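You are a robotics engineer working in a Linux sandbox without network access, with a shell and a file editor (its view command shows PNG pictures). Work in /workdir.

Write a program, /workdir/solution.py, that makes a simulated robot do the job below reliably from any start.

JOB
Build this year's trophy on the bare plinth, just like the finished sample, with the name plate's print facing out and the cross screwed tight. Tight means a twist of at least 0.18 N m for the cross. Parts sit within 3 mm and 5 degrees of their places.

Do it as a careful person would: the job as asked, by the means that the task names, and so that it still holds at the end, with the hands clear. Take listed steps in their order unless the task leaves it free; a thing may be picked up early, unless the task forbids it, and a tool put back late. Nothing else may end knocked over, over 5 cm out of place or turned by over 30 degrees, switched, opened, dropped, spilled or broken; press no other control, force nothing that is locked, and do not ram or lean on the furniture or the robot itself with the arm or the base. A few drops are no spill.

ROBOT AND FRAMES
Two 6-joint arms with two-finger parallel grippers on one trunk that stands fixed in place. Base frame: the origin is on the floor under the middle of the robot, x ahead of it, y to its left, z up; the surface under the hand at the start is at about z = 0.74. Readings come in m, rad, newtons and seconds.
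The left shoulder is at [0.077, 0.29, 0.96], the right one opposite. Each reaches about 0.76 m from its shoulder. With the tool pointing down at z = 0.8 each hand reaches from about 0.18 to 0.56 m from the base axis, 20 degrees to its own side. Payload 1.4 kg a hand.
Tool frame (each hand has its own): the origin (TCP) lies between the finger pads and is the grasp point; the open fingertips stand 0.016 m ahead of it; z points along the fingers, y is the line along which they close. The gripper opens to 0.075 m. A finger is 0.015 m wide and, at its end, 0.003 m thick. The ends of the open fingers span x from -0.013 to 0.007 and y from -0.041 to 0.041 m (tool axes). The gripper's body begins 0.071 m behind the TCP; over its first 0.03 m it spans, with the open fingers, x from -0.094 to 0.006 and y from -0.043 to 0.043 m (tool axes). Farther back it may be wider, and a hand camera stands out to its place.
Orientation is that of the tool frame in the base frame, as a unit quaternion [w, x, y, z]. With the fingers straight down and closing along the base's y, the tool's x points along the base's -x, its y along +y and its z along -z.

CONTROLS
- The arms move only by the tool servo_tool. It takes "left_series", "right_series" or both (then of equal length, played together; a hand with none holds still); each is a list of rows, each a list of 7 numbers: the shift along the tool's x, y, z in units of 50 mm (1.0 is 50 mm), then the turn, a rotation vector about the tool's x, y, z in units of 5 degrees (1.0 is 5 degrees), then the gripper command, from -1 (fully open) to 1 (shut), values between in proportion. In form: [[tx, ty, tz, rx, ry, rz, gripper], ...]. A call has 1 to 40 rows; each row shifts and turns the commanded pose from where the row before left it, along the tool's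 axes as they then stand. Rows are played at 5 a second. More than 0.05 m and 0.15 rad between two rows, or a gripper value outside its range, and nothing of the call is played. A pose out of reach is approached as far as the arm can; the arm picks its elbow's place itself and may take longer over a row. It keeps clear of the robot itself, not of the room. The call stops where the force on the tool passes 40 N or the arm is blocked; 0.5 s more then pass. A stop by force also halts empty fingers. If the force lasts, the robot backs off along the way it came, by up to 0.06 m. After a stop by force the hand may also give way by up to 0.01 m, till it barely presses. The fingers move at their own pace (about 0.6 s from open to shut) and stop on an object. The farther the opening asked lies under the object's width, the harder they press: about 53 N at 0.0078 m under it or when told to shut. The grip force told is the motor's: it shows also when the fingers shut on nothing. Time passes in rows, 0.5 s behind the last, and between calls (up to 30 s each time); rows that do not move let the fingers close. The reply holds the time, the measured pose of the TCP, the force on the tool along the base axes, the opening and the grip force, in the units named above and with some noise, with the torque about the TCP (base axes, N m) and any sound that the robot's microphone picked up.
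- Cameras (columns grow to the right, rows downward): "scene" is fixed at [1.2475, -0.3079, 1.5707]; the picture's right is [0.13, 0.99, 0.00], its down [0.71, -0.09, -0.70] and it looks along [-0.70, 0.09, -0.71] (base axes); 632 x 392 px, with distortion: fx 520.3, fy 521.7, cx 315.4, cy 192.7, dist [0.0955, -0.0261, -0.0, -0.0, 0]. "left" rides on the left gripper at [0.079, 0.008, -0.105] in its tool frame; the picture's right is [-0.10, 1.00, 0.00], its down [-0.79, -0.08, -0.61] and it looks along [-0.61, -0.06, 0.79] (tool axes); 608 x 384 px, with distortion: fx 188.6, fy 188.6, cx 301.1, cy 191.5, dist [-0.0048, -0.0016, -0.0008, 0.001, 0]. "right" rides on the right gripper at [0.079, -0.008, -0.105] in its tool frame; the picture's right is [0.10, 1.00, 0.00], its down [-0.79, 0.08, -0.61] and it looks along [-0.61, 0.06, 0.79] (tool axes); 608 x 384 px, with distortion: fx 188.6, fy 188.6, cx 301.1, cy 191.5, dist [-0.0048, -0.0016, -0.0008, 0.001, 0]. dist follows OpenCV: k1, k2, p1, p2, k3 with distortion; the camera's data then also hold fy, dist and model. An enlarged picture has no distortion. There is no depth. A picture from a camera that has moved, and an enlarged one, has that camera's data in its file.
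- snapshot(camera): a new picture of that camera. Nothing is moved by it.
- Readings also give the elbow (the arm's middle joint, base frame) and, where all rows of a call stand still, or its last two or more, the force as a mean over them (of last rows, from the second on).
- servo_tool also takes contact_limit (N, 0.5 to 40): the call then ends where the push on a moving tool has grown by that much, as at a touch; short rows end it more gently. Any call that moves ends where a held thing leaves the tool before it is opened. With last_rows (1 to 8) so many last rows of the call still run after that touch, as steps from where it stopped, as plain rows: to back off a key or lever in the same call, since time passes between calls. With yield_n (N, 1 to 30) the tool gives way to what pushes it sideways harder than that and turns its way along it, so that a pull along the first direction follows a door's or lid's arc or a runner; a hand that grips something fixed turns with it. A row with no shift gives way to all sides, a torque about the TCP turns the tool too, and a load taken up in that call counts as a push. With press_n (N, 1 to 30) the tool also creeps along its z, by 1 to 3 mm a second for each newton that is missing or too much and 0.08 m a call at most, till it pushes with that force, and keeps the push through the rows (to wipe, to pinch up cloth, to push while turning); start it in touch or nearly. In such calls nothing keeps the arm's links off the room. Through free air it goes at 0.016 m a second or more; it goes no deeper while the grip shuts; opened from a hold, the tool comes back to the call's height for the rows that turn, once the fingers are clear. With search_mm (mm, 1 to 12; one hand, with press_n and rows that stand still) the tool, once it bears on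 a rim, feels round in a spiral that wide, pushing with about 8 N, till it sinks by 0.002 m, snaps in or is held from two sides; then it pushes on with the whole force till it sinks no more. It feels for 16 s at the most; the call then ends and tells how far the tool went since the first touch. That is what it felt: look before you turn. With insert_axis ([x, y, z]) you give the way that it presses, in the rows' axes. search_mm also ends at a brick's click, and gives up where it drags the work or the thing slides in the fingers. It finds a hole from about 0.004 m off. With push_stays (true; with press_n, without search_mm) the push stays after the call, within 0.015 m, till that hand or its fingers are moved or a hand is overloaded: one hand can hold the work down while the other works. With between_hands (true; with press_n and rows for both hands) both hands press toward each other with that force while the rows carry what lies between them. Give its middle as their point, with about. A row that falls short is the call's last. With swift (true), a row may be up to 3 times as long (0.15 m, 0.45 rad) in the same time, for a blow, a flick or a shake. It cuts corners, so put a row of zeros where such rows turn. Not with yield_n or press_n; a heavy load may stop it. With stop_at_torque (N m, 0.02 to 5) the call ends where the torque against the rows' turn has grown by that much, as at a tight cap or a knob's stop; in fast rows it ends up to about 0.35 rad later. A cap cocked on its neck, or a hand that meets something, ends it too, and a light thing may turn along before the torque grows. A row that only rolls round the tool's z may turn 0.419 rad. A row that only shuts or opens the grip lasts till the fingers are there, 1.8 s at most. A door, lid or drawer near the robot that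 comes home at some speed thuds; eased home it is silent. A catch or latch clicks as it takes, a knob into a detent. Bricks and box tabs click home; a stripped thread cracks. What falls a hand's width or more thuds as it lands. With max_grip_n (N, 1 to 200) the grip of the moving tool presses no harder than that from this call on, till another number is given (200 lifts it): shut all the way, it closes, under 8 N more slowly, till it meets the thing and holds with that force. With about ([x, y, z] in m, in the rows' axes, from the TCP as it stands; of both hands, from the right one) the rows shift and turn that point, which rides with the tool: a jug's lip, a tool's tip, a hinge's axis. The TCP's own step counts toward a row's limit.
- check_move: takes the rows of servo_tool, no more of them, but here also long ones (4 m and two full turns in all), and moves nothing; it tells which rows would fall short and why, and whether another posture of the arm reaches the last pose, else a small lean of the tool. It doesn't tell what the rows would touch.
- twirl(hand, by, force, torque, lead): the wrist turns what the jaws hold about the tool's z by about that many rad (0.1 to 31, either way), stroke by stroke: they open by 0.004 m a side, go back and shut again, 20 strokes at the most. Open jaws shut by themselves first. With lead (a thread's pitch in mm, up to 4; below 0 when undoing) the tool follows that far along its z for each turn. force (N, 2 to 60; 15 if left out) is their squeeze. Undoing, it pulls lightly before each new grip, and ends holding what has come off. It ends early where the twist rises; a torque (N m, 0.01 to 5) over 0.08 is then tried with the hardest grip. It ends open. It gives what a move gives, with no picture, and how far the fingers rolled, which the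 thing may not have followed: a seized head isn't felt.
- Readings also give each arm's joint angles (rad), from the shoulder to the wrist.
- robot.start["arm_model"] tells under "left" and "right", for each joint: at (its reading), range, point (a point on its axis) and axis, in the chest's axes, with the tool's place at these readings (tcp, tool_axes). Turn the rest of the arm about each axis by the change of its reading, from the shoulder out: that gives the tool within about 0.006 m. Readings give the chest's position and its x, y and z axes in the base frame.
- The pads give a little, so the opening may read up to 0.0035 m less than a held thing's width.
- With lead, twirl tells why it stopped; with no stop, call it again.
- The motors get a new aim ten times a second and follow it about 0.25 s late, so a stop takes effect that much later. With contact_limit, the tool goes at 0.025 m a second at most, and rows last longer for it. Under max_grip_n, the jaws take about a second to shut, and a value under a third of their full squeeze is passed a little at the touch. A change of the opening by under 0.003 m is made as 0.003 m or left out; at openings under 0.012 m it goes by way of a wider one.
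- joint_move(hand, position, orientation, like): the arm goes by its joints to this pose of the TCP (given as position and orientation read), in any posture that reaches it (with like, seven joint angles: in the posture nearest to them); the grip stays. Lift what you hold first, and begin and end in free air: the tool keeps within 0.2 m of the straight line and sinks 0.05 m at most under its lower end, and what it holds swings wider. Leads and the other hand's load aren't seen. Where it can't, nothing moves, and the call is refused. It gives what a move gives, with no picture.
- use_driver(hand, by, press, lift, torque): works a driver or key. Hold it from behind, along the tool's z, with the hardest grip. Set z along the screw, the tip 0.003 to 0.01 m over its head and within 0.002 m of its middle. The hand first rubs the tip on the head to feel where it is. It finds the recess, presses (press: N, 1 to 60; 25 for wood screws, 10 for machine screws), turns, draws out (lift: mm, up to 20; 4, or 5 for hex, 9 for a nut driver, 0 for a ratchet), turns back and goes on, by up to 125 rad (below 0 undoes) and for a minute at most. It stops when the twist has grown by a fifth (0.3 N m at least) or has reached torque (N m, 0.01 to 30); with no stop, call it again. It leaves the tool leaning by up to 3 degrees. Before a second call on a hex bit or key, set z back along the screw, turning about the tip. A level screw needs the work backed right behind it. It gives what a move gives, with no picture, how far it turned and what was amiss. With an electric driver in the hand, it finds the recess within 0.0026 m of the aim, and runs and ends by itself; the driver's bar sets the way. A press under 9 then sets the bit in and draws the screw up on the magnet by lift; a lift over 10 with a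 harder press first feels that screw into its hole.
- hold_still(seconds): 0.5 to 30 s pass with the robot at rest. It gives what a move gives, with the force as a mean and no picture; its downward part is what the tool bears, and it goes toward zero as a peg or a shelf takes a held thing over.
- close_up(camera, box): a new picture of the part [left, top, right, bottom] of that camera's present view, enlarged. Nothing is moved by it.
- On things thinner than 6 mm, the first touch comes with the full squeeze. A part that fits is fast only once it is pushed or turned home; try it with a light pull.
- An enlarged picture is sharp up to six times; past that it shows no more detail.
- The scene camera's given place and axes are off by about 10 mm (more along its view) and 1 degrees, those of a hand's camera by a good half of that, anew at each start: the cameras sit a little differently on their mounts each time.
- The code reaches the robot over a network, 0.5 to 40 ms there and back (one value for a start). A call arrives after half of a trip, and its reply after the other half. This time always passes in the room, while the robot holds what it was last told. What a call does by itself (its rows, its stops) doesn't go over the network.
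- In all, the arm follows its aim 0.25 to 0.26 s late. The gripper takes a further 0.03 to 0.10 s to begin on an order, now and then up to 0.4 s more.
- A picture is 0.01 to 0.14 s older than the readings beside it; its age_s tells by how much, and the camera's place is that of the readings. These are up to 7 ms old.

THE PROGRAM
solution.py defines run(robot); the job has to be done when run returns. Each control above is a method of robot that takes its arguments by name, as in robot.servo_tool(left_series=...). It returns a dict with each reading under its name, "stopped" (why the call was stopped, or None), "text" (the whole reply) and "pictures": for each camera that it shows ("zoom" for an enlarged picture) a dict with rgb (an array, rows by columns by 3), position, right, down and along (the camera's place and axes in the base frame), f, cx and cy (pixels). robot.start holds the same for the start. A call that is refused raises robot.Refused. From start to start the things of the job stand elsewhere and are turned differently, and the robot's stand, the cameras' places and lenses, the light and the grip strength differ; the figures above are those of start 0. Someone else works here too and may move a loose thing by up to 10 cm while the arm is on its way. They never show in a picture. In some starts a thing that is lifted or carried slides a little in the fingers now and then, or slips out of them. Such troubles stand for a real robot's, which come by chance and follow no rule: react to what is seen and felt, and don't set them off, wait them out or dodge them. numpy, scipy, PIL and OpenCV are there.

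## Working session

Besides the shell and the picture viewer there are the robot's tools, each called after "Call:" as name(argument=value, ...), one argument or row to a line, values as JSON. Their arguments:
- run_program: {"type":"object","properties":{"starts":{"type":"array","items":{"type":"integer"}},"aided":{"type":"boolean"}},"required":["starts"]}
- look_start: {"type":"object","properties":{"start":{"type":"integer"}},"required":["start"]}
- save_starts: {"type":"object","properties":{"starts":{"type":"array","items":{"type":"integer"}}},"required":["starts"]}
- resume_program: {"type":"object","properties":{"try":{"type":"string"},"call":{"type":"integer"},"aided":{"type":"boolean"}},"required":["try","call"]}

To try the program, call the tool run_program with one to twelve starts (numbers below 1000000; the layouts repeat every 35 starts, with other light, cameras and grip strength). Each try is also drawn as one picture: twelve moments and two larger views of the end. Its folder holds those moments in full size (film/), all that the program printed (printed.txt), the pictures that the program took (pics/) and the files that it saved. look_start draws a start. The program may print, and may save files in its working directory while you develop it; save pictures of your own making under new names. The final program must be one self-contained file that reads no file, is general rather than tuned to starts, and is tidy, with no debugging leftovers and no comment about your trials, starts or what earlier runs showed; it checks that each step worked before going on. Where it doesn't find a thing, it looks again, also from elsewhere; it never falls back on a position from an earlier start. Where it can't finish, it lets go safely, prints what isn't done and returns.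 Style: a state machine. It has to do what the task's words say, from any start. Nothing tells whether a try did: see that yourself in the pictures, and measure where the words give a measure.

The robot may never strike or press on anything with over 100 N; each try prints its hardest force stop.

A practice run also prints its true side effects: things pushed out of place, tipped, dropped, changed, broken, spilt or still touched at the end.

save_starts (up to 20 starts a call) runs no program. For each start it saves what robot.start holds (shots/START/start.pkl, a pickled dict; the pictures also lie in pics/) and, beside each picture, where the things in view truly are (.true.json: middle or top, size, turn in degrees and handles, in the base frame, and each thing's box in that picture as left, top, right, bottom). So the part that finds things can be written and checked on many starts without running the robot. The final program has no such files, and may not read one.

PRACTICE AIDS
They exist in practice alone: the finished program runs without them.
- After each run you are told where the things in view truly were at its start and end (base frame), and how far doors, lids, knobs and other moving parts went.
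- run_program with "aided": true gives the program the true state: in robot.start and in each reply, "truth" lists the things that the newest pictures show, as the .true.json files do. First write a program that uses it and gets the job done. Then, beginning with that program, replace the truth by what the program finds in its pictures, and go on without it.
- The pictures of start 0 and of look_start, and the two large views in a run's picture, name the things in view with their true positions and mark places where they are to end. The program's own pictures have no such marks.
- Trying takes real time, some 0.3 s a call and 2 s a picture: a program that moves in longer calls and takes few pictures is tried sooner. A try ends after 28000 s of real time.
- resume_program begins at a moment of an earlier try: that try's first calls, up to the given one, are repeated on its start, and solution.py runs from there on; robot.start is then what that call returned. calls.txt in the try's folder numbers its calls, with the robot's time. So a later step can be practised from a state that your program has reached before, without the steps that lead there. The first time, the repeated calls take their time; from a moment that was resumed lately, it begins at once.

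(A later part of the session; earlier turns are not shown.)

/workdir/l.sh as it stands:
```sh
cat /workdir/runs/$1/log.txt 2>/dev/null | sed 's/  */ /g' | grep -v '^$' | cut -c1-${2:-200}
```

Call:
run_program(
  starts=[13,16,18,19,20,21,22,23,24,25,26,28],
  aided=true,
)

```text
start 13: the program ran to its end; ended at 1610 s after 1121 calls; force stops 0; side effects: none; picture: runs/044_start13/film.png
truly, at the start (base frame, m): round foot middle [0.553, -0.239, 0.747], turned 33.0 degrees; large ring middle [0.316, 0.212, 0.745], turned 115.0 degrees; cone middle [0.27, 0.077, 0.753], turned -55.0 degrees; medium ring middle [0.533, -0.044, 0.745], turned -143.0 degrees; stem middle [0.478, -0.2, 0.757], turned 171.0 degrees; small ring middle [0.409, 0.176, 0.745], turned 108.0 degrees; collar middle [0.551, 0.05, 0.747], turned 138.0 degrees; neck middle [0.607, -0.119, 0.747], turned 82.0 degrees; crown middle [0.349, -0.014, 0.756], turned 171.0 degrees; name plate middle [0.487, -0.438, 0.76], turned -71.0 degrees; cross middle [0.452, 0.009, 0.748], turned -83.0 degrees; bare plinth middle [0.42, -0.11, 0.84], turned -90.0 degrees; plate holder middle [0.487, -0.438, 0.746], turned -71.0 degrees
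truly, at the end (base frame, m): round foot middle [0.429, -0.111, 0.777], turned 53.0 degrees; large ring middle [0.429, -0.111, 0.789], turned 131.0 degrees; cone middle [0.429, -0.111, 0.807], turned 35.0 degrees; medium ring middle [0.429, -0.111, 0.824], turned 172.0 degrees; stem middle [0.429, -0.111, 0.846], turned 107.0 degrees; small ring middle [0.429, -0.11, 0.868], turned 75.0 degrees; collar middle [0.429, -0.11, 0.88], turned 110.0 degrees; neck middle [0.429, -0.11, 0.894], turned 55.0 degrees; crown middle [0.429, -0.111, 0.917], turned 163.0 degrees; name plate middle [0.369, -0.111, 0.778], turned -90.0 degrees; cross middle [0.429, -0.11, 0.952], turned -57.0 degrees; bare plinth middle [0.421, -0.11, 0.84], turned -90.0 degrees; plate holder middle [0.487, -0.438, 0.746], turned -71.0 degrees
Trouble in PICK: the fingers did not close on the cone
Trouble in START_CROSS: the cross did not go on the rod
Trouble in START_CROSS: the cross did not go on the rod
The trophy is built and its cross is tight.
real time 3363

start 16: the program ran to its end; ended at 1460 s after 1020 calls; force stops 0; side effects: none; picture: runs/044_start16/film.png
truly, at the start (base frame, m): round foot middle [0.463, -0.046, 0.747], turned -137.0 degrees; large ring middle [0.508, 0.226, 0.745], turned -108.0 degrees; cone middle [0.264, 0.023, 0.753], turned -37.0 degrees; medium ring middle [0.265, -0.117, 0.745], turned 147.0 degrees; stem middle [0.601, -0.284, 0.757], turned 38.0 degrees; small ring middle [0.285, 0.167, 0.745], turned 129.0 degrees; collar middle [0.365, 0.211, 0.747], turned -90.0 degrees; neck middle [0.698, -0.134, 0.747], turned 5.0 degrees; crown middle [0.545, -0.057, 0.756], turned 19.0 degrees; name plate middle [0.398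, -0.255, 0.76], turned -119.0 degrees; cross middle [0.535, 0.158, 0.748], turned 149.0 degrees; plate holder middle [0.398, -0.255, 0.746], turned -119.0 degrees; bare plinth middle [0.42, 0.09, 0.84], turned -90.0 degrees
truly, at the end (base frame, m): round foot middle [0.428, 0.09, 0.777], turned -123.0 degrees; large ring middle [0.428, 0.09, 0.789], turned -130.0 degrees; cone middle [0.428, 0.09, 0.807], turned 16.0 degrees; medium ring middle [0.428, 0.09, 0.824], turned 105.0 degrees; stem middle [0.429, 0.09, 0.846], turned 79.0 degrees; small ring middle [0.429, 0.09, 0.868], turned 171.0 degrees; collar middle [0.429, 0.09, 0.88], turned -108.0 degrees; neck middle [0.428, 0.09, 0.894], turned 33.0 degrees; crown middle [0.428, 0.09, 0.917], turned 32.0 degrees; name plate middle [0.368, 0.091, 0.778], turned -90.0 degrees; cross middle [0.428, 0.09, 0.952], turned -3.0 degrees; plate holder middle [0.399, -0.254, 0.746], turned -119.0 degrees; bare plinth middle [0.42, 0.09, 0.84], turned -90.0 degrees
Trouble in INSERT_PLATE: the name plate did not go into its slot
   ! 763 stopped in row 9 (right hand): the arm was blocked (hand on something outside); the commanded pose is now the measured one []
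The trophy is built and its cross is tight.
real time 2832

start 18: the program ran to its end; ended at 1718 s after 1183 calls; force stops 0; side effects: none; picture: runs/044_start18/film.png
truly, at the start (base frame, m): round foot middle [0.589, -0.28, 0.747], turned -117.0 degrees; large ring middle [0.395, -0.032, 0.745], turned 92.0 degrees; cone middle [0.444, 0.12, 0.753], turned 65.0 degrees; medium ring middle [0.475, -0.22, 0.745], turned -11.0 degrees; stem middle [0.684, -0.254, 0.757], turned 80.0 degrees; small ring middle [0.371, 0.027, 0.745], turned 153.0 degrees; collar middle [0.514, 0.164, 0.747], turned 65.0 degrees; neck middle [0.328, -0.026, 0.747], turned 88.0 degrees; crown middle [0.589, 0.022, 0.756], turned -54.0 degrees; name plate middle [0.544, -0.466, 0.76], turned -58.0 degrees; cross middle [0.367, -0.466, 0.748], turned -13.0 degrees; bare plinth middle [0.52, -0.11, 0.84], turned -90.0 degrees
truly, at the end (base frame, m): round foot middle [0.528, -0.11, 0.777], turned -97.0 degrees; large ring middle [0.529, -0.11, 0.789], turned 94.0 degrees; cone middle [0.529, -0.11, 0.807], turned 47.0 degrees; medium ring middle [0.529, -0.11, 0.824], turned -25.0 degrees; stem middle [0.529, -0.11, 0.846], turned 95.0 degrees; small ring middle [0.529, -0.11, 0.868], turned 125.0 degrees; collar middle [0.529, -0.11, 0.88], turned 36.0 degrees; neck middle [0.529, -0.11, 0.894], turned 44.0 degrees; crown middle [0.529, -0.11, 0.917], turned -75.0 degrees; name plate middle [0.537, -0.455, 0.765], turned -58.0 degrees; cross middle [0.528, -0.11, 0.952], turned -50.0 degrees; bare plinth middle [0.52, -0.11, 0.84], turned -90.0 degrees; plate holder middle [0.544, -0.466, 0.746], turned -58.0 degrees
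   ! 115 stopped in row 1 (right hand): the held thing left the tool; the commanded pose is now the measured one []
Trouble in ROUTE: the name plate is not seen in the hand
Trouble in CHOOSE: the name plate was not found
Trouble in VERIFY: the name plate is not in its place
Trouble in CHOOSE: the name plate was not found
Trouble in START_CROSS: the cross did not go on the rod
   ! 909 stopped in row 9 (left hand): the arm was blocked (hand on something outside); the commanded pose is now the measured one []
   ! 910 stopped in row 9 (left hand): the arm was blocked (hand on something outside); the commanded pose is now the measured one []
Not done: the name plate is not in its place
real time 3716

start 19: the program ran to its end; ended at 1356 s after 898 calls; force stops 0; side effects: none; picture: runs/044_start19/film.png
truly, at the start (base frame, m): round foot middle [0.339, -0.297, 0.747], turned -175.0 degrees; large ring middle [0.302, 0.055, 0.745], turned -3.0 degrees; cone middle [0.299, 0.13, 0.753], turned -150.0 degrees; medium ring middle [0.528, 0.027, 0.745], turned -178.0 degrees; stem middle [0.539, -0.538, 0.757], turned -74.0 degrees; small ring middle [0.424, 0.09, 0.745], turned -13.0 degrees; collar middle [0.454, 0.162, 0.747], turned -129.0 degrees; neck middle [0.438, -0.382, 0.747], turned 140.0 degrees; crown middle [0.43, 0.007, 0.756], turned 161.0 degrees; name plate middle [0.532, -0.324, 0.76], turned -102.0 degrees; cross middle [0.31, -0.023, 0.748], turned -19.0 degrees; bare plinth middle [0.42, -0.11, 0.84], turned -90.0 degrees; plate holder middle [0.532, -0.324, 0.746], turned -102.0 degrees
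truly, at the end (base frame, m): round foot middle [0.428, -0.11, 0.777], turned -104.0 degrees; large ring middle [0.428, -0.11, 0.789], turned -45.0 degrees; cone middle [0.428, -0.11, 0.807], turned -133.0 degrees; medium ring middle [0.428, -0.11, 0.825], turned 165.0 degrees; stem middle [0.428, -0.111, 0.846], turned -19.0 degrees; small ring middle [0.428, -0.111, 0.868], turned -36.0 degrees; collar middle [0.429, -0.11, 0.88], turned -163.0 degrees; neck middle [0.428, -0.111, 0.894], turned 174.0 degrees; crown middle [0.428, -0.111, 0.917], turned 139.0 degrees; name plate middle [0.368, -0.109, 0.778], turned -90.0 degrees; cross middle [0.428, -0.11, 0.952], turned -95.0 degrees; bare plinth middle [0.42, -0.11, 0.84], turned -90.0 degrees; plate holder middle [0.532, -0.324, 0.746], turned -102.0 degrees
The trophy is built and its cross is tight.
real time 2872

start 20: the program ran to its end; ended at 1374 s after 907 calls; force stops 0; side effects: none; picture: runs/044_start20/film.png
truly, at the start (base frame, m): round foot middle [0.443, -0.244, 0.747], turned -107.0 degrees; large ring middle [0.441, 0.208, 0.745], turned -62.0 degrees; cone middle [0.422, 0.4, 0.753], turned -170.0 degrees; medium ring middle [0.658, -0.163, 0.745], turned -104.0 degrees; stem middle [0.301, -0.139, 0.757], turned -173.0 degrees; small ring middle [0.322, 0.049, 0.745], turned -132.0 degrees; collar middle [0.644, 0.241, 0.747], turned 30.0 degrees; neck middle [0.64, -0.044, 0.747], turned -103.0 degrees; crown middle [0.308, 0.167, 0.756], turned -4.0 degrees; name plate middle [0.552, -0.275, 0.76], turned -84.0 degrees; cross middle [0.447, -0.084, 0.748], turned -77.0 degrees; bare plinth middle [0.47, 0.04, 0.84], turned -90.0 degrees; plate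 holder middle [0.552, -0.275, 0.746], turned -84.0 degrees; sample sign middle [0.703, 0.33, 0.76], turned -90.0 degrees; finished trophy middle [0.721, 0.088, 0.857], turned -81.0 degrees
truly, at the end (base frame, m): round foot middle [0.478, 0.04, 0.777], turned -69.0 degrees; large ring middle [0.478, 0.04, 0.789], turned -82.0 degrees; cone middle [0.478, 0.04, 0.807], turned 142.0 degrees; medium ring middle [0.478, 0.04, 0.824], turned -80.0 degrees; stem middle [0.479, 0.04, 0.846], turned 159.0 degrees; small ring middle [0.478, 0.04, 0.868], turned -125.0 degrees; collar middle [0.478, 0.039, 0.88], turned -15.0 degrees; neck middle [0.478, 0.04, 0.894], turned -94.0 degrees; crown middle [0.479, 0.04, 0.917], turned 15.0 degrees; name plate middle [0.418, 0.041, 0.778], turned -90.0 degrees; cross middle [0.478, 0.04, 0.952], turned -92.0 degrees; plate holder middle [0.552, -0.275, 0.746], turned -84.0 degrees
The trophy is built and its cross is tight.
real time 2967

start 21: the program ran to its end; ended at 1443 s after 943 calls; force stops 0; side effects: none; picture: runs/044_start21/film.png
truly, at the start (base frame, m): round foot middle [0.261, -0.385, 0.747], turned 89.0 degrees; large ring middle [0.379, 0.221, 0.745], turned 139.0 degrees; cone middle [0.27, 0.294, 0.753], turned 4.0 degrees; medium ring middle [0.291, -0.04, 0.745], turned -161.0 degrees; stem middle [0.502, -0.472, 0.757], turned 117.0 degrees; small ring middle [0.341, 0.063, 0.745], turned -60.0 degrees; collar middle [0.511, 0.003, 0.747], turned -28.0 degrees; neck middle [0.4, 0.074, 0.747], turned 148.0 degrees; crown middle [0.577, -0.11, 0.756], turned -14.0 degrees; name plate middle [0.619, -0.423, 0.76], turned -67.0 degrees; cross middle [0.375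, -0.266, 0.748], turned -31.0 degrees; bare plinth middle [0.42, -0.11, 0.84], turned -90.0 degrees
truly, at the end (base frame, m): round foot middle [0.428, -0.11, 0.777], turned -153.0 degrees; large ring middle [0.428, -0.11, 0.789], turned 97.0 degrees; cone middle [0.428, -0.11, 0.807], turned -2.0 degrees; medium ring middle [0.429, -0.11, 0.824], turned 161.0 degrees; stem middle [0.429, -0.11, 0.846], turned 164.0 degrees; small ring middle [0.428, -0.11, 0.868], turned -72.0 degrees; collar middle [0.429, -0.11, 0.88], turned -49.0 degrees; neck middle [0.428, -0.111, 0.894], turned 127.0 degrees; crown middle [0.429, -0.11, 0.917], turned -31.0 degrees; name plate middle [0.368, -0.11, 0.778], turned -90.0 degrees; cross middle [0.428, -0.11, 0.952], turned -32.0 degrees; bare plinth middle [0.42, -0.11, 0.84], turned -90.0 degrees
The trophy is built and its cross is tight.
real time 3045

start 22: the program ran to its end; ended at 1380 s after 923 calls; force stops 0; side effects: none; picture: runs/044_start22/film.png
truly, at the start (base frame, m): round foot middle [0.504, -0.363, 0.747], turned 117.0 degrees; large ring middle [0.411, 0.168, 0.745], turned -52.0 degrees; cone middle [0.489, 0.112, 0.753], turned -133.0 degrees; medium ring middle [0.328, -0.263, 0.745], turned -127.0 degrees; stem middle [0.365, -0.116, 0.757], turned -62.0 degrees; small ring middle [0.466, 0.278, 0.745], turned 23.0 degrees; collar middle [0.634, -0.056, 0.747], turned 49.0 degrees; neck middle [0.314, -0.011, 0.747], turned -171.0 degrees; crown middle [0.598, 0.121, 0.756], turned 179.0 degrees; name plate middle [0.45, -0.192, 0.76], turned -56.0 degrees; cross middle [0.319, -0.349, 0.748], turned -24.0 degrees; plate holder middle [0.45, -0.192, 0.746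], turned -56.0 degrees; bare plinth middle [0.47, -0.01, 0.84], turned -90.0 degrees
truly, at the end (base frame, m): round foot middle [0.478, -0.01, 0.777], turned 165.0 degrees; large ring middle [0.478, -0.01, 0.789], turned -68.0 degrees; cone middle [0.478, -0.01, 0.807], turned -147.0 degrees; medium ring middle [0.478, -0.011, 0.824], turned -147.0 degrees; stem middle [0.479, -0.01, 0.846], turned -63.0 degrees; small ring middle [0.479, -0.01, 0.868], turned -14.0 degrees; collar middle [0.479, -0.01, 0.88], turned 56.0 degrees; neck middle [0.479, -0.01, 0.894], turned 153.0 degrees; crown middle [0.478, -0.01, 0.917], turned 152.0 degrees; name plate middle [0.418, -0.009, 0.778], turned -90.0 degrees; cross middle [0.478, -0.01, 0.952], turned -24.0 degrees; plate holder middle [0.45, -0.192, 0.746], turned -56.0 degrees
The trophy is built and its cross is tight.
real time 2813

start 23: the program ran to its end; ended at 1389 s after 931 calls; force stops 0; side effects: none; picture: runs/044_start23/film.png
truly, at the start (base frame, m): round foot middle [0.428, -0.47, 0.747], turned 25.0 degrees; large ring middle [0.475, 0.165, 0.745], turned 170.0 degrees; cone middle [0.339, 0.054, 0.753], turned -127.0 degrees; medium ring middle [0.325, -0.056, 0.745], turned -69.0 degrees; stem middle [0.287, -0.127, 0.757], turned 42.0 degrees; small ring middle [0.419, 0.161, 0.745], turned -85.0 degrees; collar middle [0.609, 0.036, 0.747], turned 166.0 degrees; neck middle [0.397, -0.202, 0.747], turned -146.0 degrees; crown middle [0.536, 0.268, 0.756], turned -76.0 degrees; name plate middle [0.537, -0.252, 0.76], turned -88.0 degrees; cross middle [0.503, 0.092, 0.748], turned 78.0 degrees; bare plinth middle [0.47, -0.06, 0.84], turned -90.0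 degrees; plate holder middle [0.537, -0.252, 0.746], turned -88.0 degrees
truly, at the end (base frame, m): round foot middle [0.478, -0.061, 0.777], turned 87.0 degrees; large ring middle [0.478, -0.06, 0.789], turned 146.0 degrees; cone middle [0.479, -0.061, 0.807], turned -127.0 degrees; medium ring middle [0.478, -0.06, 0.825], turned -58.0 degrees; stem middle [0.479, -0.06, 0.846], turned -10.0 degrees; small ring middle [0.479, -0.061, 0.868], turned -109.0 degrees; collar middle [0.478, -0.061, 0.88], turned 145.0 degrees; neck middle [0.479, -0.061, 0.894], turned -138.0 degrees; crown middle [0.479, -0.061, 0.917], turned -121.0 degrees; name plate middle [0.418, -0.06, 0.778], turned -90.0 degrees; cross middle [0.478, -0.06, 0.952], turned -87.0 degrees; plate holder middle [0.537, -0.252, 0.746], turned -88.0 degrees; bare plinth middle [0.47, -0.06, 0.84], turned -90.0 degrees
   ! 161 stopped in row 8 (right hand): the held thing left the tool; the commanded pose is now the measured one []
Trouble in PICK: the right arm was stopped (stopped in row 8 (right hand): the held thing left the tool; the commanded pose is now the measured one)
The trophy is built and its cross is tight.
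real time 2806

start 24: the program ran to its end; ended at 1407 s after 946 calls; force stops 0; side effects: none; picture: runs/044_start24/film.png
truly, at the start (base frame, m): round foot middle [0.41, -0.278, 0.747], turned -130.0 degrees; large ring middle [0.409, 0.212, 0.745], turned -133.0 degrees; cone middle [0.563, 0.218, 0.753], turned 2.0 degrees; medium ring middle [0.615, -0.255, 0.745], turned -58.0 degrees; stem middle [0.476, -0.155, 0.757], turned -172.0 degrees; small ring middle [0.3, 0.298, 0.745], turned 110.0 degrees; collar middle [0.338, 0.136, 0.747], turned -11.0 degrees; neck middle [0.545, -0.051, 0.747], turned 26.0 degrees; crown middle [0.574, 0.025, 0.756], turned -22.0 degrees; name plate middle [0.519, -0.298, 0.76], turned -70.0 degrees; cross middle [0.477, 0.121, 0.748], turned 41.0 degrees; bare plinth middle [0.42, -0.01, 0.84], turned -90.0 degrees; plate holder middle [0.519, -0.298, 0.746], turned -70.0 degrees; sample sign middle [0.653, 0.28, 0.76], turned -90.0 degrees
truly, at the end (base frame, m): round foot middle [0.428, -0.01, 0.777], turned -96.0 degrees; large ring middle [0.428, -0.01, 0.789], turned -159.0 degrees; cone middle [0.429, -0.01, 0.807], turned -31.0 degrees; medium ring middle [0.429, -0.01, 0.824], turned -21.0 degrees; stem middle [0.429, -0.01, 0.846], turned -156.0 degrees; small ring middle [0.429, -0.01, 0.868], turned 127.0 degrees; collar middle [0.429, -0.011, 0.88], turned -11.0 degrees; neck middle [0.429, -0.01, 0.894], turned 31.0 degrees; crown middle [0.429, -0.011, 0.917], turned -42.0 degrees; name plate middle [0.368, -0.009, 0.778], turned -90.0 degrees; cross middle [0.428, -0.01, 0.952], turned -102.0 degrees; plate holder middle [0.519, -0.298, 0.746], turned -70.0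 degrees
The trophy is built and its cross is tight.
real time 2824

start 25: the program ran to its end; ended at 1495 s after 1014 calls; force stops 1, the hardest at 40 N; side effects: none; picture: runs/044_start25/film.png
truly, at the start (base frame, m): round foot middle [0.333, -0.205, 0.747], turned 24.0 degrees; large ring middle [0.297, 0.162, 0.745], turned -70.0 degrees; cone middle [0.358, 0.234, 0.753], turned -123.0 degrees; medium ring middle [0.325, -0.083, 0.745], turned 89.0 degrees; stem middle [0.591, -0.31, 0.757], turned -166.0 degrees; small ring middle [0.51, 0.142, 0.745], turned -146.0 degrees; collar middle [0.251, 0.348, 0.747], turned 103.0 degrees; neck middle [0.684, -0.138, 0.747], turned -100.0 degrees; crown middle [0.389, 0.351, 0.756], turned 125.0 degrees; name plate middle [0.455, -0.316, 0.76], turned -95.0 degrees; cross middle [0.619, 0.127, 0.748], turned -108.0 degrees; plate holder middle [0.455, -0.316, 0.746], turned -95.0 degrees; bare plinth middle [0.42, 0.04, 0.84], turned -90.0 degrees; sample sign middle [0.653, 0.33, 0.76], turned -90.0 degrees
truly, at the end (base frame, m): round foot middle [0.428, 0.04, 0.777], turned 32.0 degrees; large ring middle [0.428, 0.04, 0.789], turned -46.0 degrees; cone middle [0.429, 0.04, 0.807], turned -122.0 degrees; medium ring middle [0.429, 0.04, 0.824], turned 89.0 degrees; stem middle [0.428, 0.04, 0.846], turned -127.0 degrees; small ring middle [0.428, 0.04, 0.868], turned -151.0 degrees; collar middle [0.428, 0.04, 0.88], turned -28.0 degrees; neck middle [0.428, 0.04, 0.894], turned -79.0 degrees; crown middle [0.428, 0.04, 0.917], turned 73.0 degrees; name plate middle [0.368, 0.041, 0.778], turned -90.0 degrees; cross middle [0.428, 0.04, 0.952], turned -19.0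 degrees; plate holder middle [0.456, -0.316, 0.746], turned -95.0 degrees; bare plinth middle [0.42, 0.04, 0.84], turned -90.0 degrees
   ! 652 stopped in row 3 (left hand): the force on the tool passed its limit at 40 N (the readings are from after the stop); the commanded pose is now the measured one []
The trophy is built and its cross is tight.
real time 2968

start 26: the program ran to its end; ended at 1420 s after 943 calls; force stops 0; side effects: none; picture: runs/044_start26/film.png
truly, at the start (base frame, m): round foot middle [0.369, -0.356, 0.747], turned 27.0 degrees; large ring middle [0.286, -0.17, 0.745], turned 47.0 degrees; cone middle [0.274, 0.072, 0.753], turned 122.0 degrees; medium ring middle [0.59, -0.184, 0.745], turned 166.0 degrees; stem middle [0.258, -0.3, 0.757], turned -38.0 degrees; small ring middle [0.421, 0.145, 0.745], turned -77.0 degrees; collar middle [0.29, -0.069, 0.747], turned -17.0 degrees; neck middle [0.327, -0.289, 0.747], turned -9.0 degrees; crown middle [0.394, 0.087, 0.756], turned -131.0 degrees; name plate middle [0.528, -0.39, 0.76], turned -109.0 degrees; cross middle [0.43, 0.015, 0.748], turned -39.0 degrees; bare plinth middle [0.42, -0.11, 0.84], turned -90.0 degrees; plate holder middle [0.528, -0.39, 0.746], turned -109.0 degrees
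truly, at the end (base frame, m): round foot middle [0.428, -0.11, 0.777], turned 47.0 degrees; large ring middle [0.428, -0.111, 0.789], turned 62.0 degrees; cone middle [0.428, -0.11, 0.807], turned 149.0 degrees; medium ring middle [0.429, -0.11, 0.824], turned 177.0 degrees; stem middle [0.429, -0.11, 0.846], turned 60.0 degrees; small ring middle [0.428, -0.11, 0.868], turned -77.0 degrees; collar middle [0.429, -0.11, 0.88], turned -54.0 degrees; neck middle [0.429, -0.11, 0.894], turned 53.0 degrees; crown middle [0.429, -0.11, 0.917], turned -157.0 degrees; name plate middle [0.368, -0.109, 0.778], turned -91.0 degrees; cross middle [0.429, -0.11, 0.952], turned -108.0 degrees; bare plinth middle [0.421, -0.11, 0.84], turned -91.0 degrees; plate holder middle [0.528, -0.39, 0.746], turned -109.0 degrees
The trophy is built and its cross is tight.
real time 2860

start 28: the program ran to its end; ended at 1390 s after 922 calls; force stops 0; side effects: none; picture: runs/044_start28/film.png
truly, at the start (base frame, m): round foot middle [0.279, -0.089, 0.747], turned -22.0 degrees; large ring middle [0.282, 0.039, 0.745], turned -166.0 degrees; cone middle [0.441, 0.217, 0.753], turned -128.0 degrees; medium ring middle [0.539, -0.047, 0.745], turned 84.0 degrees; stem middle [0.462, -0.163, 0.757], turned -72.0 degrees; small ring middle [0.57, 0.077, 0.745], turned 43.0 degrees; collar middle [0.548, 0.138, 0.747], turned -116.0 degrees; neck middle [0.338, -0.345, 0.747], turned 74.0 degrees; crown middle [0.427, 0.315, 0.756], turned -122.0 degrees; name plate middle [0.541, -0.232, 0.76], turned -74.0 degrees; cross middle [0.25, -0.25, 0.748], turned -137.0 degrees; bare plinth middle [0.42, -0.06, 0.84], turned -90.0 degrees; plate holder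 middle [0.541, -0.232, 0.746], turned -74.0 degrees; sample sign middle [0.653, 0.23, 0.76], turned -90.0 degrees
truly, at the end (base frame, m): round foot middle [0.428, -0.06, 0.777], turned 9.0 degrees; large ring middle [0.428, -0.06, 0.789], turned 154.0 degrees; cone middle [0.428, -0.06, 0.807], turned -162.0 degrees; medium ring middle [0.428, -0.06, 0.824], turned 11.0 degrees; stem middle [0.429, -0.06, 0.846], turned -61.0 degrees; small ring middle [0.428, -0.061, 0.868], turned 33.0 degrees; collar middle [0.429, -0.06, 0.88], turned -148.0 degrees; neck middle [0.428, -0.061, 0.894], turned 63.0 degrees; crown middle [0.429, -0.061, 0.917], turned -177.0 degrees; name plate middle [0.368, -0.059, 0.778], turned -90.0 degrees; cross middle [0.428, -0.06, 0.952], turned -104.0 degrees; bare plinth middle [0.42, -0.06, 0.84], turned -90.0 degrees; plate holder middle [0.541, -0.232, 0.746], turned -74.0 degrees
The trophy is built and its cross is tight.
real time 2766
```

```bash
cd /workdir
sh l.sh 044_start18 220 | awk 'NR>=1' | grep -n -A45 "== PICK name plate" | head -120
```

```text
46:101[38] == PICK name plate
47-101[38] pick name plate right 39.00 31.02 2.37 0.07
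48-108[40] measure name plate 0.88 0.99 [-0.1 -3.3 0.8 -0.9 -4.7 5.7]
49-111[41] measure name plate 0.72 0.99 [ 0.2 -0.1 0.8 -3.1 5.4 2.2]
50-112[41] settle 1
51-113[41] closed 69.00 70.34
52-115[41] == ROUTE name plate
53-116[42] measure name plate 0.06 0.00 [ 0.2 0. -0.3 -3.9 -5.4 -2.3]
54-117[43] measure name plate 0.16 0.27 [ 0.3 10.4 -12.7 42.2 -4.3 3.6]
55-118[44] measure name plate 0.18 0.22 [-2.1 7.5 -8.7 58.3 59.3 8.1]
56-119[45] measure name plate 0.15 0.26 [ -6.3 10.3 -11.5 38.1 17.2 7.9]
57-120[46] measure name plate 0.12 0.34 [ 0.2 5.7 -12.9 4.3 -11.8 3.8]
58-121[47] measure name plate 0.13 0.16 [ -9.8 10.4 -8.1 32.9 -10.6 9. ]
59-121[47] TROUBLE the name plate is not seen in the hand
60-121[47] == RECOVER name plate
61- truth [([0.537, -0.455, 0.765], -58.0, 9), ([0.52, -0.11, 0.84], -90.0, 0)]
62-129[47] == CHOOSE name plate
63-136[48] survey right [ 0.33 -0.25 1.12] 1189.00 11 
64-139[49] survey right [ 0.33 -0.31 1.12] 128.65 11 
65-144[50] survey left [0.18 0.19 1.1 ] 116.10 11 
66-148[52] identify [('round foot', 0.26)]
67-148[52] clutter [0.76 0.17 0.83 0.07 0.05 1.57 0. ]
68-148[52] survey left [0.32 0.27 1.11] 70.71 11 [[0.7463813078803592, 0.17002090131397019]]
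69-153[53] survey right [ 0.19 -0.3 1.13] 66.73 11 
70-159[55] identify [('round foot', 0.21)]
71-159[55] clutter [0.75 0.16 0.86 0.07 0.04 1.57 0. ]
72-159[55] survey left [0.41 0.33 1.1 ] 43.53 11 [[0.7432254203450449, 0.1726132923164902]]
73-162[56] survey left [0.26 0.08 1.03] 23.87 11 
74-167[57] survey right [ 0.31 -0.12 1.11] 18.51 11 
75-172[58] survey left [0.18 0.28 1.1 ] 16.72 11 
76-177[59] survey right [ 0.37 -0.17 1.1 ] 13.17 11 
77-180[60] survey right [ 0.18 -0.31 1.1 ] 10.57 11 
78-186[62] identify [('round foot', 0.27)]
79-186[62] clutter [0.76 0.18 0.83 0.06 0.04 1.56 0. ]
80-186[62] survey left [0.37 0.14 1.09] 9.56 11 [[0.7456968269869948, 0.17957893289000346]]
81-190[64] identify [('round foot', 0.25)]
82-190[64] clutter [0.75 0.17 0.85 0.04 0.07 0. 0. ]
83-190[64] survey left [0.41 0.29 1.11] 8.90 11 [[0.742070392596027, 0.17953348302551328]]
84-193[65] survey left [0.22 0.26 1.13] 7.98 11 
85-193[65] TROUBLE the name plate was not found
86-193[65] == RECOVER name plate
87- truth [([0.537, -0.455, 0.765], -58.0, 9), ([0.52, -0.11, 0.84], -90.0, 0)]
88-200[65] == VERIFY name plate
89-201[66] plinth 0.98 [-0.11 -0.66 1.11 -0.62 1.42 -4.35]
90-202[67] measure name plate 0.39 0.22 [ 2.2 0.6 2.1 0.5 -0. 0.4]
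91-202[67] print -0.56 1126.79 False 0.00
```

View /workdir/runs/044_start18/film.png

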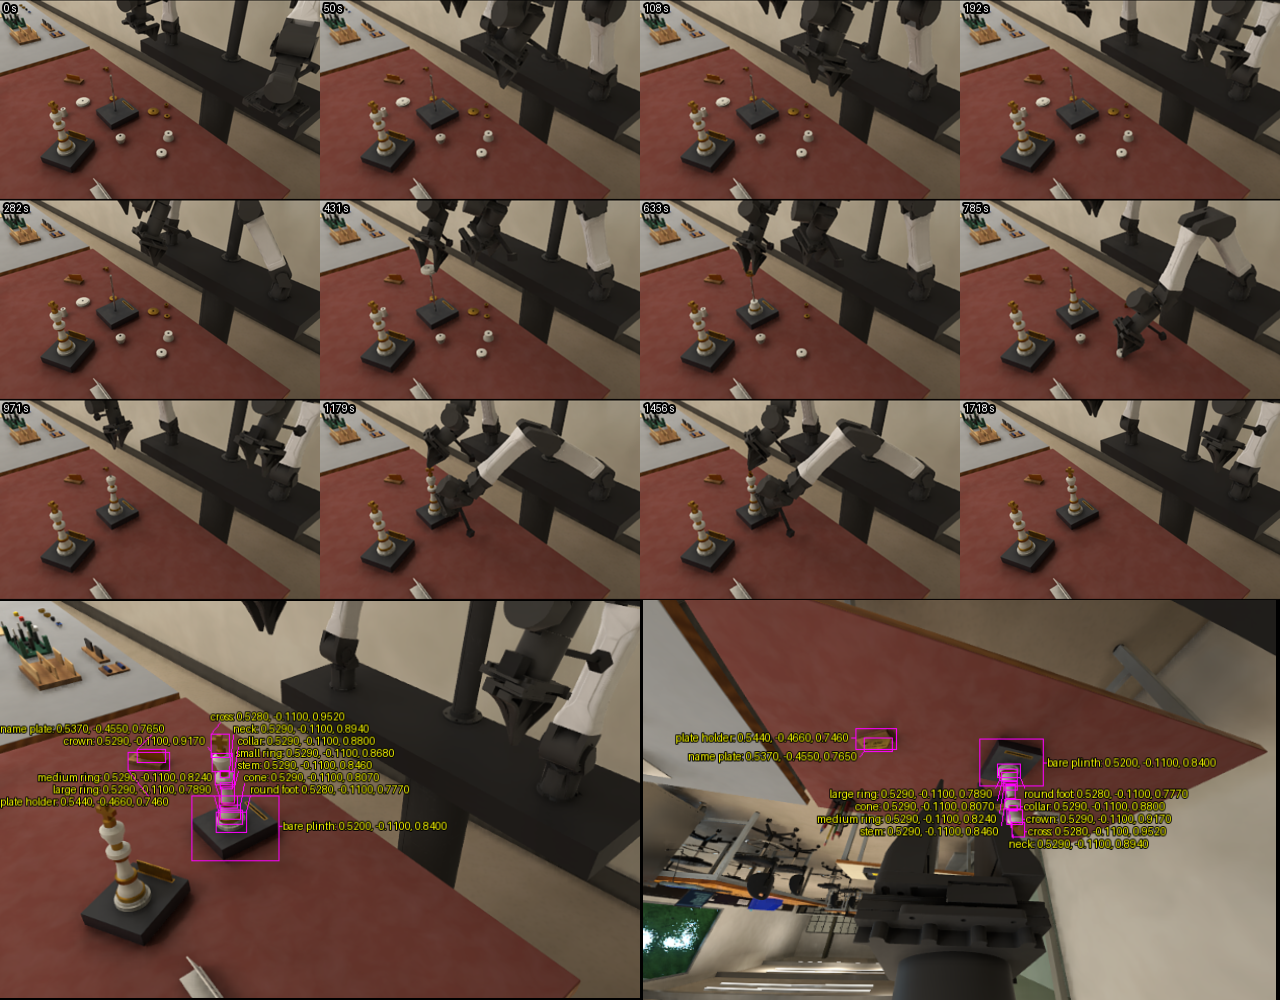

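```bash
cd /workdir; sh l.sh 044_start18 200 | sed -n '88,150p' | grep -v -e survey -e clutter -e identify; echo ======; sh l.sh 044_start16 230 | grep -A60 "== INSERT_PLATE" | head -64
```

```text
200[65] == VERIFY name plate
201[66] plinth 0.98 [-0.11 -0.66 1.11 -0.62 1.42 -4.35]
202[67] measure name plate 0.39 0.22 [ 2.2 0.6 2.1 0.5 -0. 0.4]
202[67] print -0.56 1126.79 False 0.00
204[67] watch 455 False 1.79 [ 0.16 0.07 -0.08] 112.25
207[68] plinth 0.96 [-2.25 -1.63 0.55 -8.51 9.66 -3.61]
208[69] measure name plate 0.43 0.31 [ 0.5 -1.5 -0.6 3. 2.9 -1.4]
208[69] print -0.35 991.58 False 0.03
210[69] watch 443 False 2.41 [ 0.26 -0.11 -0.1 ] 66.42
213[70] plinth 0.98 [ 0.79 -0.67 -2.43 -5.27 -5.11 -0.44]
214[71] measure name plate 0.42 0.22 [ 2.1 1.6 1.5 -0.7 5. -1.8]
214[71] print -0.55 1731.14 True 0.00
214[71] TROUBLE the name plate is not in its place
214[71] == RECOVER name plate
 truth [([0.537, -0.455, 0.765], -58.0, 9), ([0.52, -0.11, 0.84], -90.0, 0)]
221[71] == CHOOSE name plate
284[88] TROUBLE the name plate was not found
284[88] == RECOVER name plate
 truth [([0.537, -0.455, 0.765], -58.0, 9), ([0.52, -0.11, 0.84], -90.0, 0)]
291[88] == VERIFY name plate
292[89] plinth 0.98 [-0.57 0.35 1.62 0.06 1.16 -1.97]
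293[90] measure name plate 0.39 0.22 [ 2.2 0.5 2.1 0.6 -0.2 0.2]
293[90] print -0.56 1126.82 False 0.00
295[90] watch 501 False 2.22 [ 0.11 0.05 -0.09] 112.25
298[91] plinth 0.98 [ 0.14 -0.41 -0.04 -2.97 4.8 -2.69]
299[92] measure name plate 0.81 0.47 [ -2. 0.8 -0.9 2.2 -24.4 0.1]
299[92] print -0.16 461.05 False 0.12
299[92] == CHOOSE name plate
299[92] == PICK round foot
299[92] pick round foot right 45.00 1.76 1.64 0.07
304[94] measure round foot 1.00 0.88 [-0.6 -1.9 1.9 -0.3 -1.5 -0.8]
307[95] measure round foot 0.92 0.84 [ 0.4 -0.5 0.2 -0.7 5. -0.3]
308[95] settle 1
309[95] closed 56.50 57.99
311[95] == ROUTE round foot
312[96] measure round foot 0.92 0.89 [ 0.5 -0. 1.1 -1.9 -11.9 -5.2]
312[96] == THREAD round foot
315[97] measure round foot 0.92 0.87 [-0.1 0. -0. -1.2 0.8 3.4]
315[97] watch 350 True 2.05 [ 0.14 -0.25 -0.12] 22.23
318[98] plinth 1.00 [-0.58 -0.76 0.05 0.91 2.34 2.21]
322[100] sight [5.2 0.7] 20.42 tilt [-0.7 -0.2] 0.89 0.94 [ 0. -0. -0. -0. -0. -1.] 0.94 0.97 [ 2. 1. 1. -4. 2. 6.] 
329[100] settle 7
331[102] sight [-0. 0.8] 4.88 tilt [ 0. -0.5] 0.95 0.95 [-0. 0. 0. -0. 2. -1.] 0.95 1.00 [1. 2. 0. 2. 4. 9.] 
======
119[45] == INSERT_PLATE name plate
122[46] measure name plate 0.99 0.92 [ 0. -0.1 0.1 5.7 -5.1 11.6]
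123[47] slot 0.98 1.00 miss [-6.5 2. 38. 1.5 1.9 23.7] hold [ 0. -0.1 -0. 1.7 3.1 3. ]
126[48] slot 0.89 0.98 miss [ 2.4 0.1 11.5 23.2 12.8 14.8] hold [-0.5 0. 0.3 14.1 14. 16.6]
127[48] settle 1
128[49] slot 0.90 0.94 miss [-0.9 3.4 5.6 19.9 6.6 12.8] hold [ 0. 0. -0.1 3.2 9.2 4.8]
131[49] settle 3
132[50] slot 0.91 0.94 miss [ 1.2 2.3 6.7 19.9 -0.5 6.9] hold [ 0. -0. -0. 3.1 2. 8.6]
135[51] slot 0.89 0.90 miss [0.3 0.5 0.7 9.8 7.1 4.8] hold [ 0.2 0. -0. 0.8 1. -1.4]
138[52] slot 0.88 0.92 miss [ 4.5 4.6 0.1 23.6 -15.3 -2.1] hold [ 0.2 0. -0. 1.1 1.2 -0.6]
141[53] slot 0.96 0.99 miss [-0.7 -1. 9.1 -2.5 2.7 4.4] hold [-0. -0. 0. -0.3 1.9 -0.5]
142[53] settle 1
143[54] slot 0.95 0.93 miss [0.6 1.7 4.8 7.4 4.1 1.3] hold [-0. 0. -0. 0.7 3.2 1.9]
146[55] slot 0.89 0.87 miss [-0.3 0.5 0.4 2.6 8.3 -0.2] hold [ 0.2 0. -0. 2.6 1.6 -2.3]
149[56] slot 0.88 0.88 miss [-0.2 0.8 0.1 -7. -9.9 2.6] hold [ 0.4 0.1 -0.1 0.7 -0.4 -1.9]
152[57] slot 0.96 0.99 miss [ 2.6 -1.3 11.1 3.4 -0.8 -4.2] hold [ 0.1 -0. -0. 1.6 -3.5 2.2]
154[57] settle 2
155[58] slot 0.92 0.93 miss [ 0.9 1.8 5.2 10.5 15.3 -1.8] hold [-0.1 -0. 0. -2. 3.1 -2.8]
158[59] slot 0.88 0.90 miss [ 0.4 0.5 0.8 7. 17.4 -6.3] hold [ 0.2 0.1 0.1 4.7 -0.2 -3.9]
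161[60] slot 0.87 0.93 miss [ 6. 7. 0.3 19.2 -21.2 -8.8] hold [ 0.1 0.1 0. 0.8 -0.2 -2.2]
164[61] slot 0.94 0.97 miss [-0.2 0.7 9.1 -0.3 -2.2 11.8] hold [-0. -0. 0. 0.3 -1. 0.1]
168[61] settle 4
169[62] slot 0.94 0.94 miss [ 0.9 2.3 5.8 10.8 -4. 2.6] hold [ 0.1 0. -0. 1.3 -1.4 4.2]
172[63] slot 0.87 0.91 miss [ 0.6 1. 0.9 2.2 -2. -1.6] hold [ 0.3 0.1 -0.1 0.2 -0.2 -2.6]
175[64] slot 0.81 0.91 miss [ 3.7 5.5 0.2 20.5 -13.3 -1.4] hold [ 0.6 0.1 -0.1 0.5 0.4 -1.6]
178[65] slot 0.95 0.98 miss [ 1.3 0.1 9.8 -0.1 -1.5 -2.1] hold [ 0.1 -0.1 -0. -0.3 -0.7 -3.3]
184[65] settle 6
185[66] slot 0.94 0.94 miss [ 1. 1.6 5.3 -0.3 9.2 -1.9] hold [-0. 0.1 -0. 0. 3.1 2.1]
188[67] slot 0.88 0.91 miss [ 1. 0.4 1.1 -5.2 9. -1.9] hold [ 0.2 0.1 -0. 0.2 0.2 -2.7]
191[68] slot 0.89 0.92 miss [ 6.2 6.2 0.1 17.4 -21.7 -4.9] hold [ 0.4 0.1 -0.1 0.1 0. -2.1]
191[68] TROUBLE the name plate did not go into its slot
191[68] == RECOVER name plate
 truth [([0.374, 0.096, 0.787], -93.0, 2), ([0.42, 0.09, 0.84], -90.0, 0)]
197[68] == ROUTE name plate
198[69] measure name plate 1.00 0.87 [ 0.5 0.1 -0.1 -25. -32.2 -42.4]
198[69] == INSERT_PLATE name plate
203[70] measure name plate 1.00 0.92 [-0. -0. 0. 1.6 -1.1 5. ]
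204[71] slot 1.00 0.99 miss [ 0.6 3.7 41. 10.9 -9.1 10.8] hold [-0.2 -0.1 0. 1.7 0.6 3.3]
207[72] slot 0.82 0.99 miss [-1.7 0.5 10.3 2.6 1. 1.7] hold [-0.1 0. 0.1 2.6 0.4 0.6]
212[72] settle 5
213[73] slot 0.90 0.94 miss [ 1.5 2.1 6.4 -2. -1.4 1.1] hold [ 0.2 0. -0.2 -1.9 5.9 -3. ]
216[74] slot 0.99 0.87 miss [ -0.2 -0.4 -1.2 -16.8 11.5 1. ] hold [ 0.1 -0. -0. -0.3 2.4 1.4]
219[75] slot 0.99 0.95 miss [ 0.1 0.9 -8.7 -5.4 2.1 3.5] hold [ 0.4 0.1 -0.1 -1.2 0.7 0.4]
 truth [([0.368, 0.091, 0.778], -90.0, 0), ([0.42, 0.09, 0.84], -90.0, 0)]
223[75] == VERIFY name plate
224[76] plinth 0.97 [ 0.69 -1.68 0.09 -2.6 -1.34 -2.43]
225[77] measure name plate 0.60 0.82 [-0.3 0.7 -0. -1.8 -2.8 -4.6]
225[77] print -0.73 3169.15 True 0.19
225[77] == CHOOSE name plate
225[77] == PICK round foot
225[77] pick round foot right 45.00 32.88 1.53 0.07
230[79] measure round foot 1.00 0.92 [ 1.3 -3.1 1.5 -0.4 -0.5 -0.3]
233[80] measure round foot 0.94 0.93 [-0.3 0.7 0.4 -5.2 3.8 -0.7]
235[80] settle 2
236[80] closed 56.50 58.00
238[80] == ROUTE round foot
239[81] measure round foot 0.86 0.96 [-0. -0.1 0.2 -7.8 5.4 -1.8]
239[81] == THREAD round foot
242[82] measure round foot 0.92 0.98 [ 0.4 0.3 -0.3 7.3 -14.3 -3.1]
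242[82] watch 176 True 2.28 [ 0.2 -0.22 -0.14] 47.07
245[83] plinth 0.98 [ 1.42 -0.78 -0.5 2.54 -3.15 0.24]
249[85] sight [2.6 2.2] 19.90 tilt [-0.5 -0.5] 0.89 0.91 [ 0. -0. 0. -9. 12. 0.] 1.00 0.97 [ -0. 1. 1. 8. -14. 11.] 
253[85] settle 4
255[87] sight [-1.1 0.5] 4.35 tilt [ 0.4 -0.1] 0.87 0.91 [-0. -0. 0. 2. 2. -1.] 0.98 0.99 [-1. 2. -0. 5. -7. 6.] 
```

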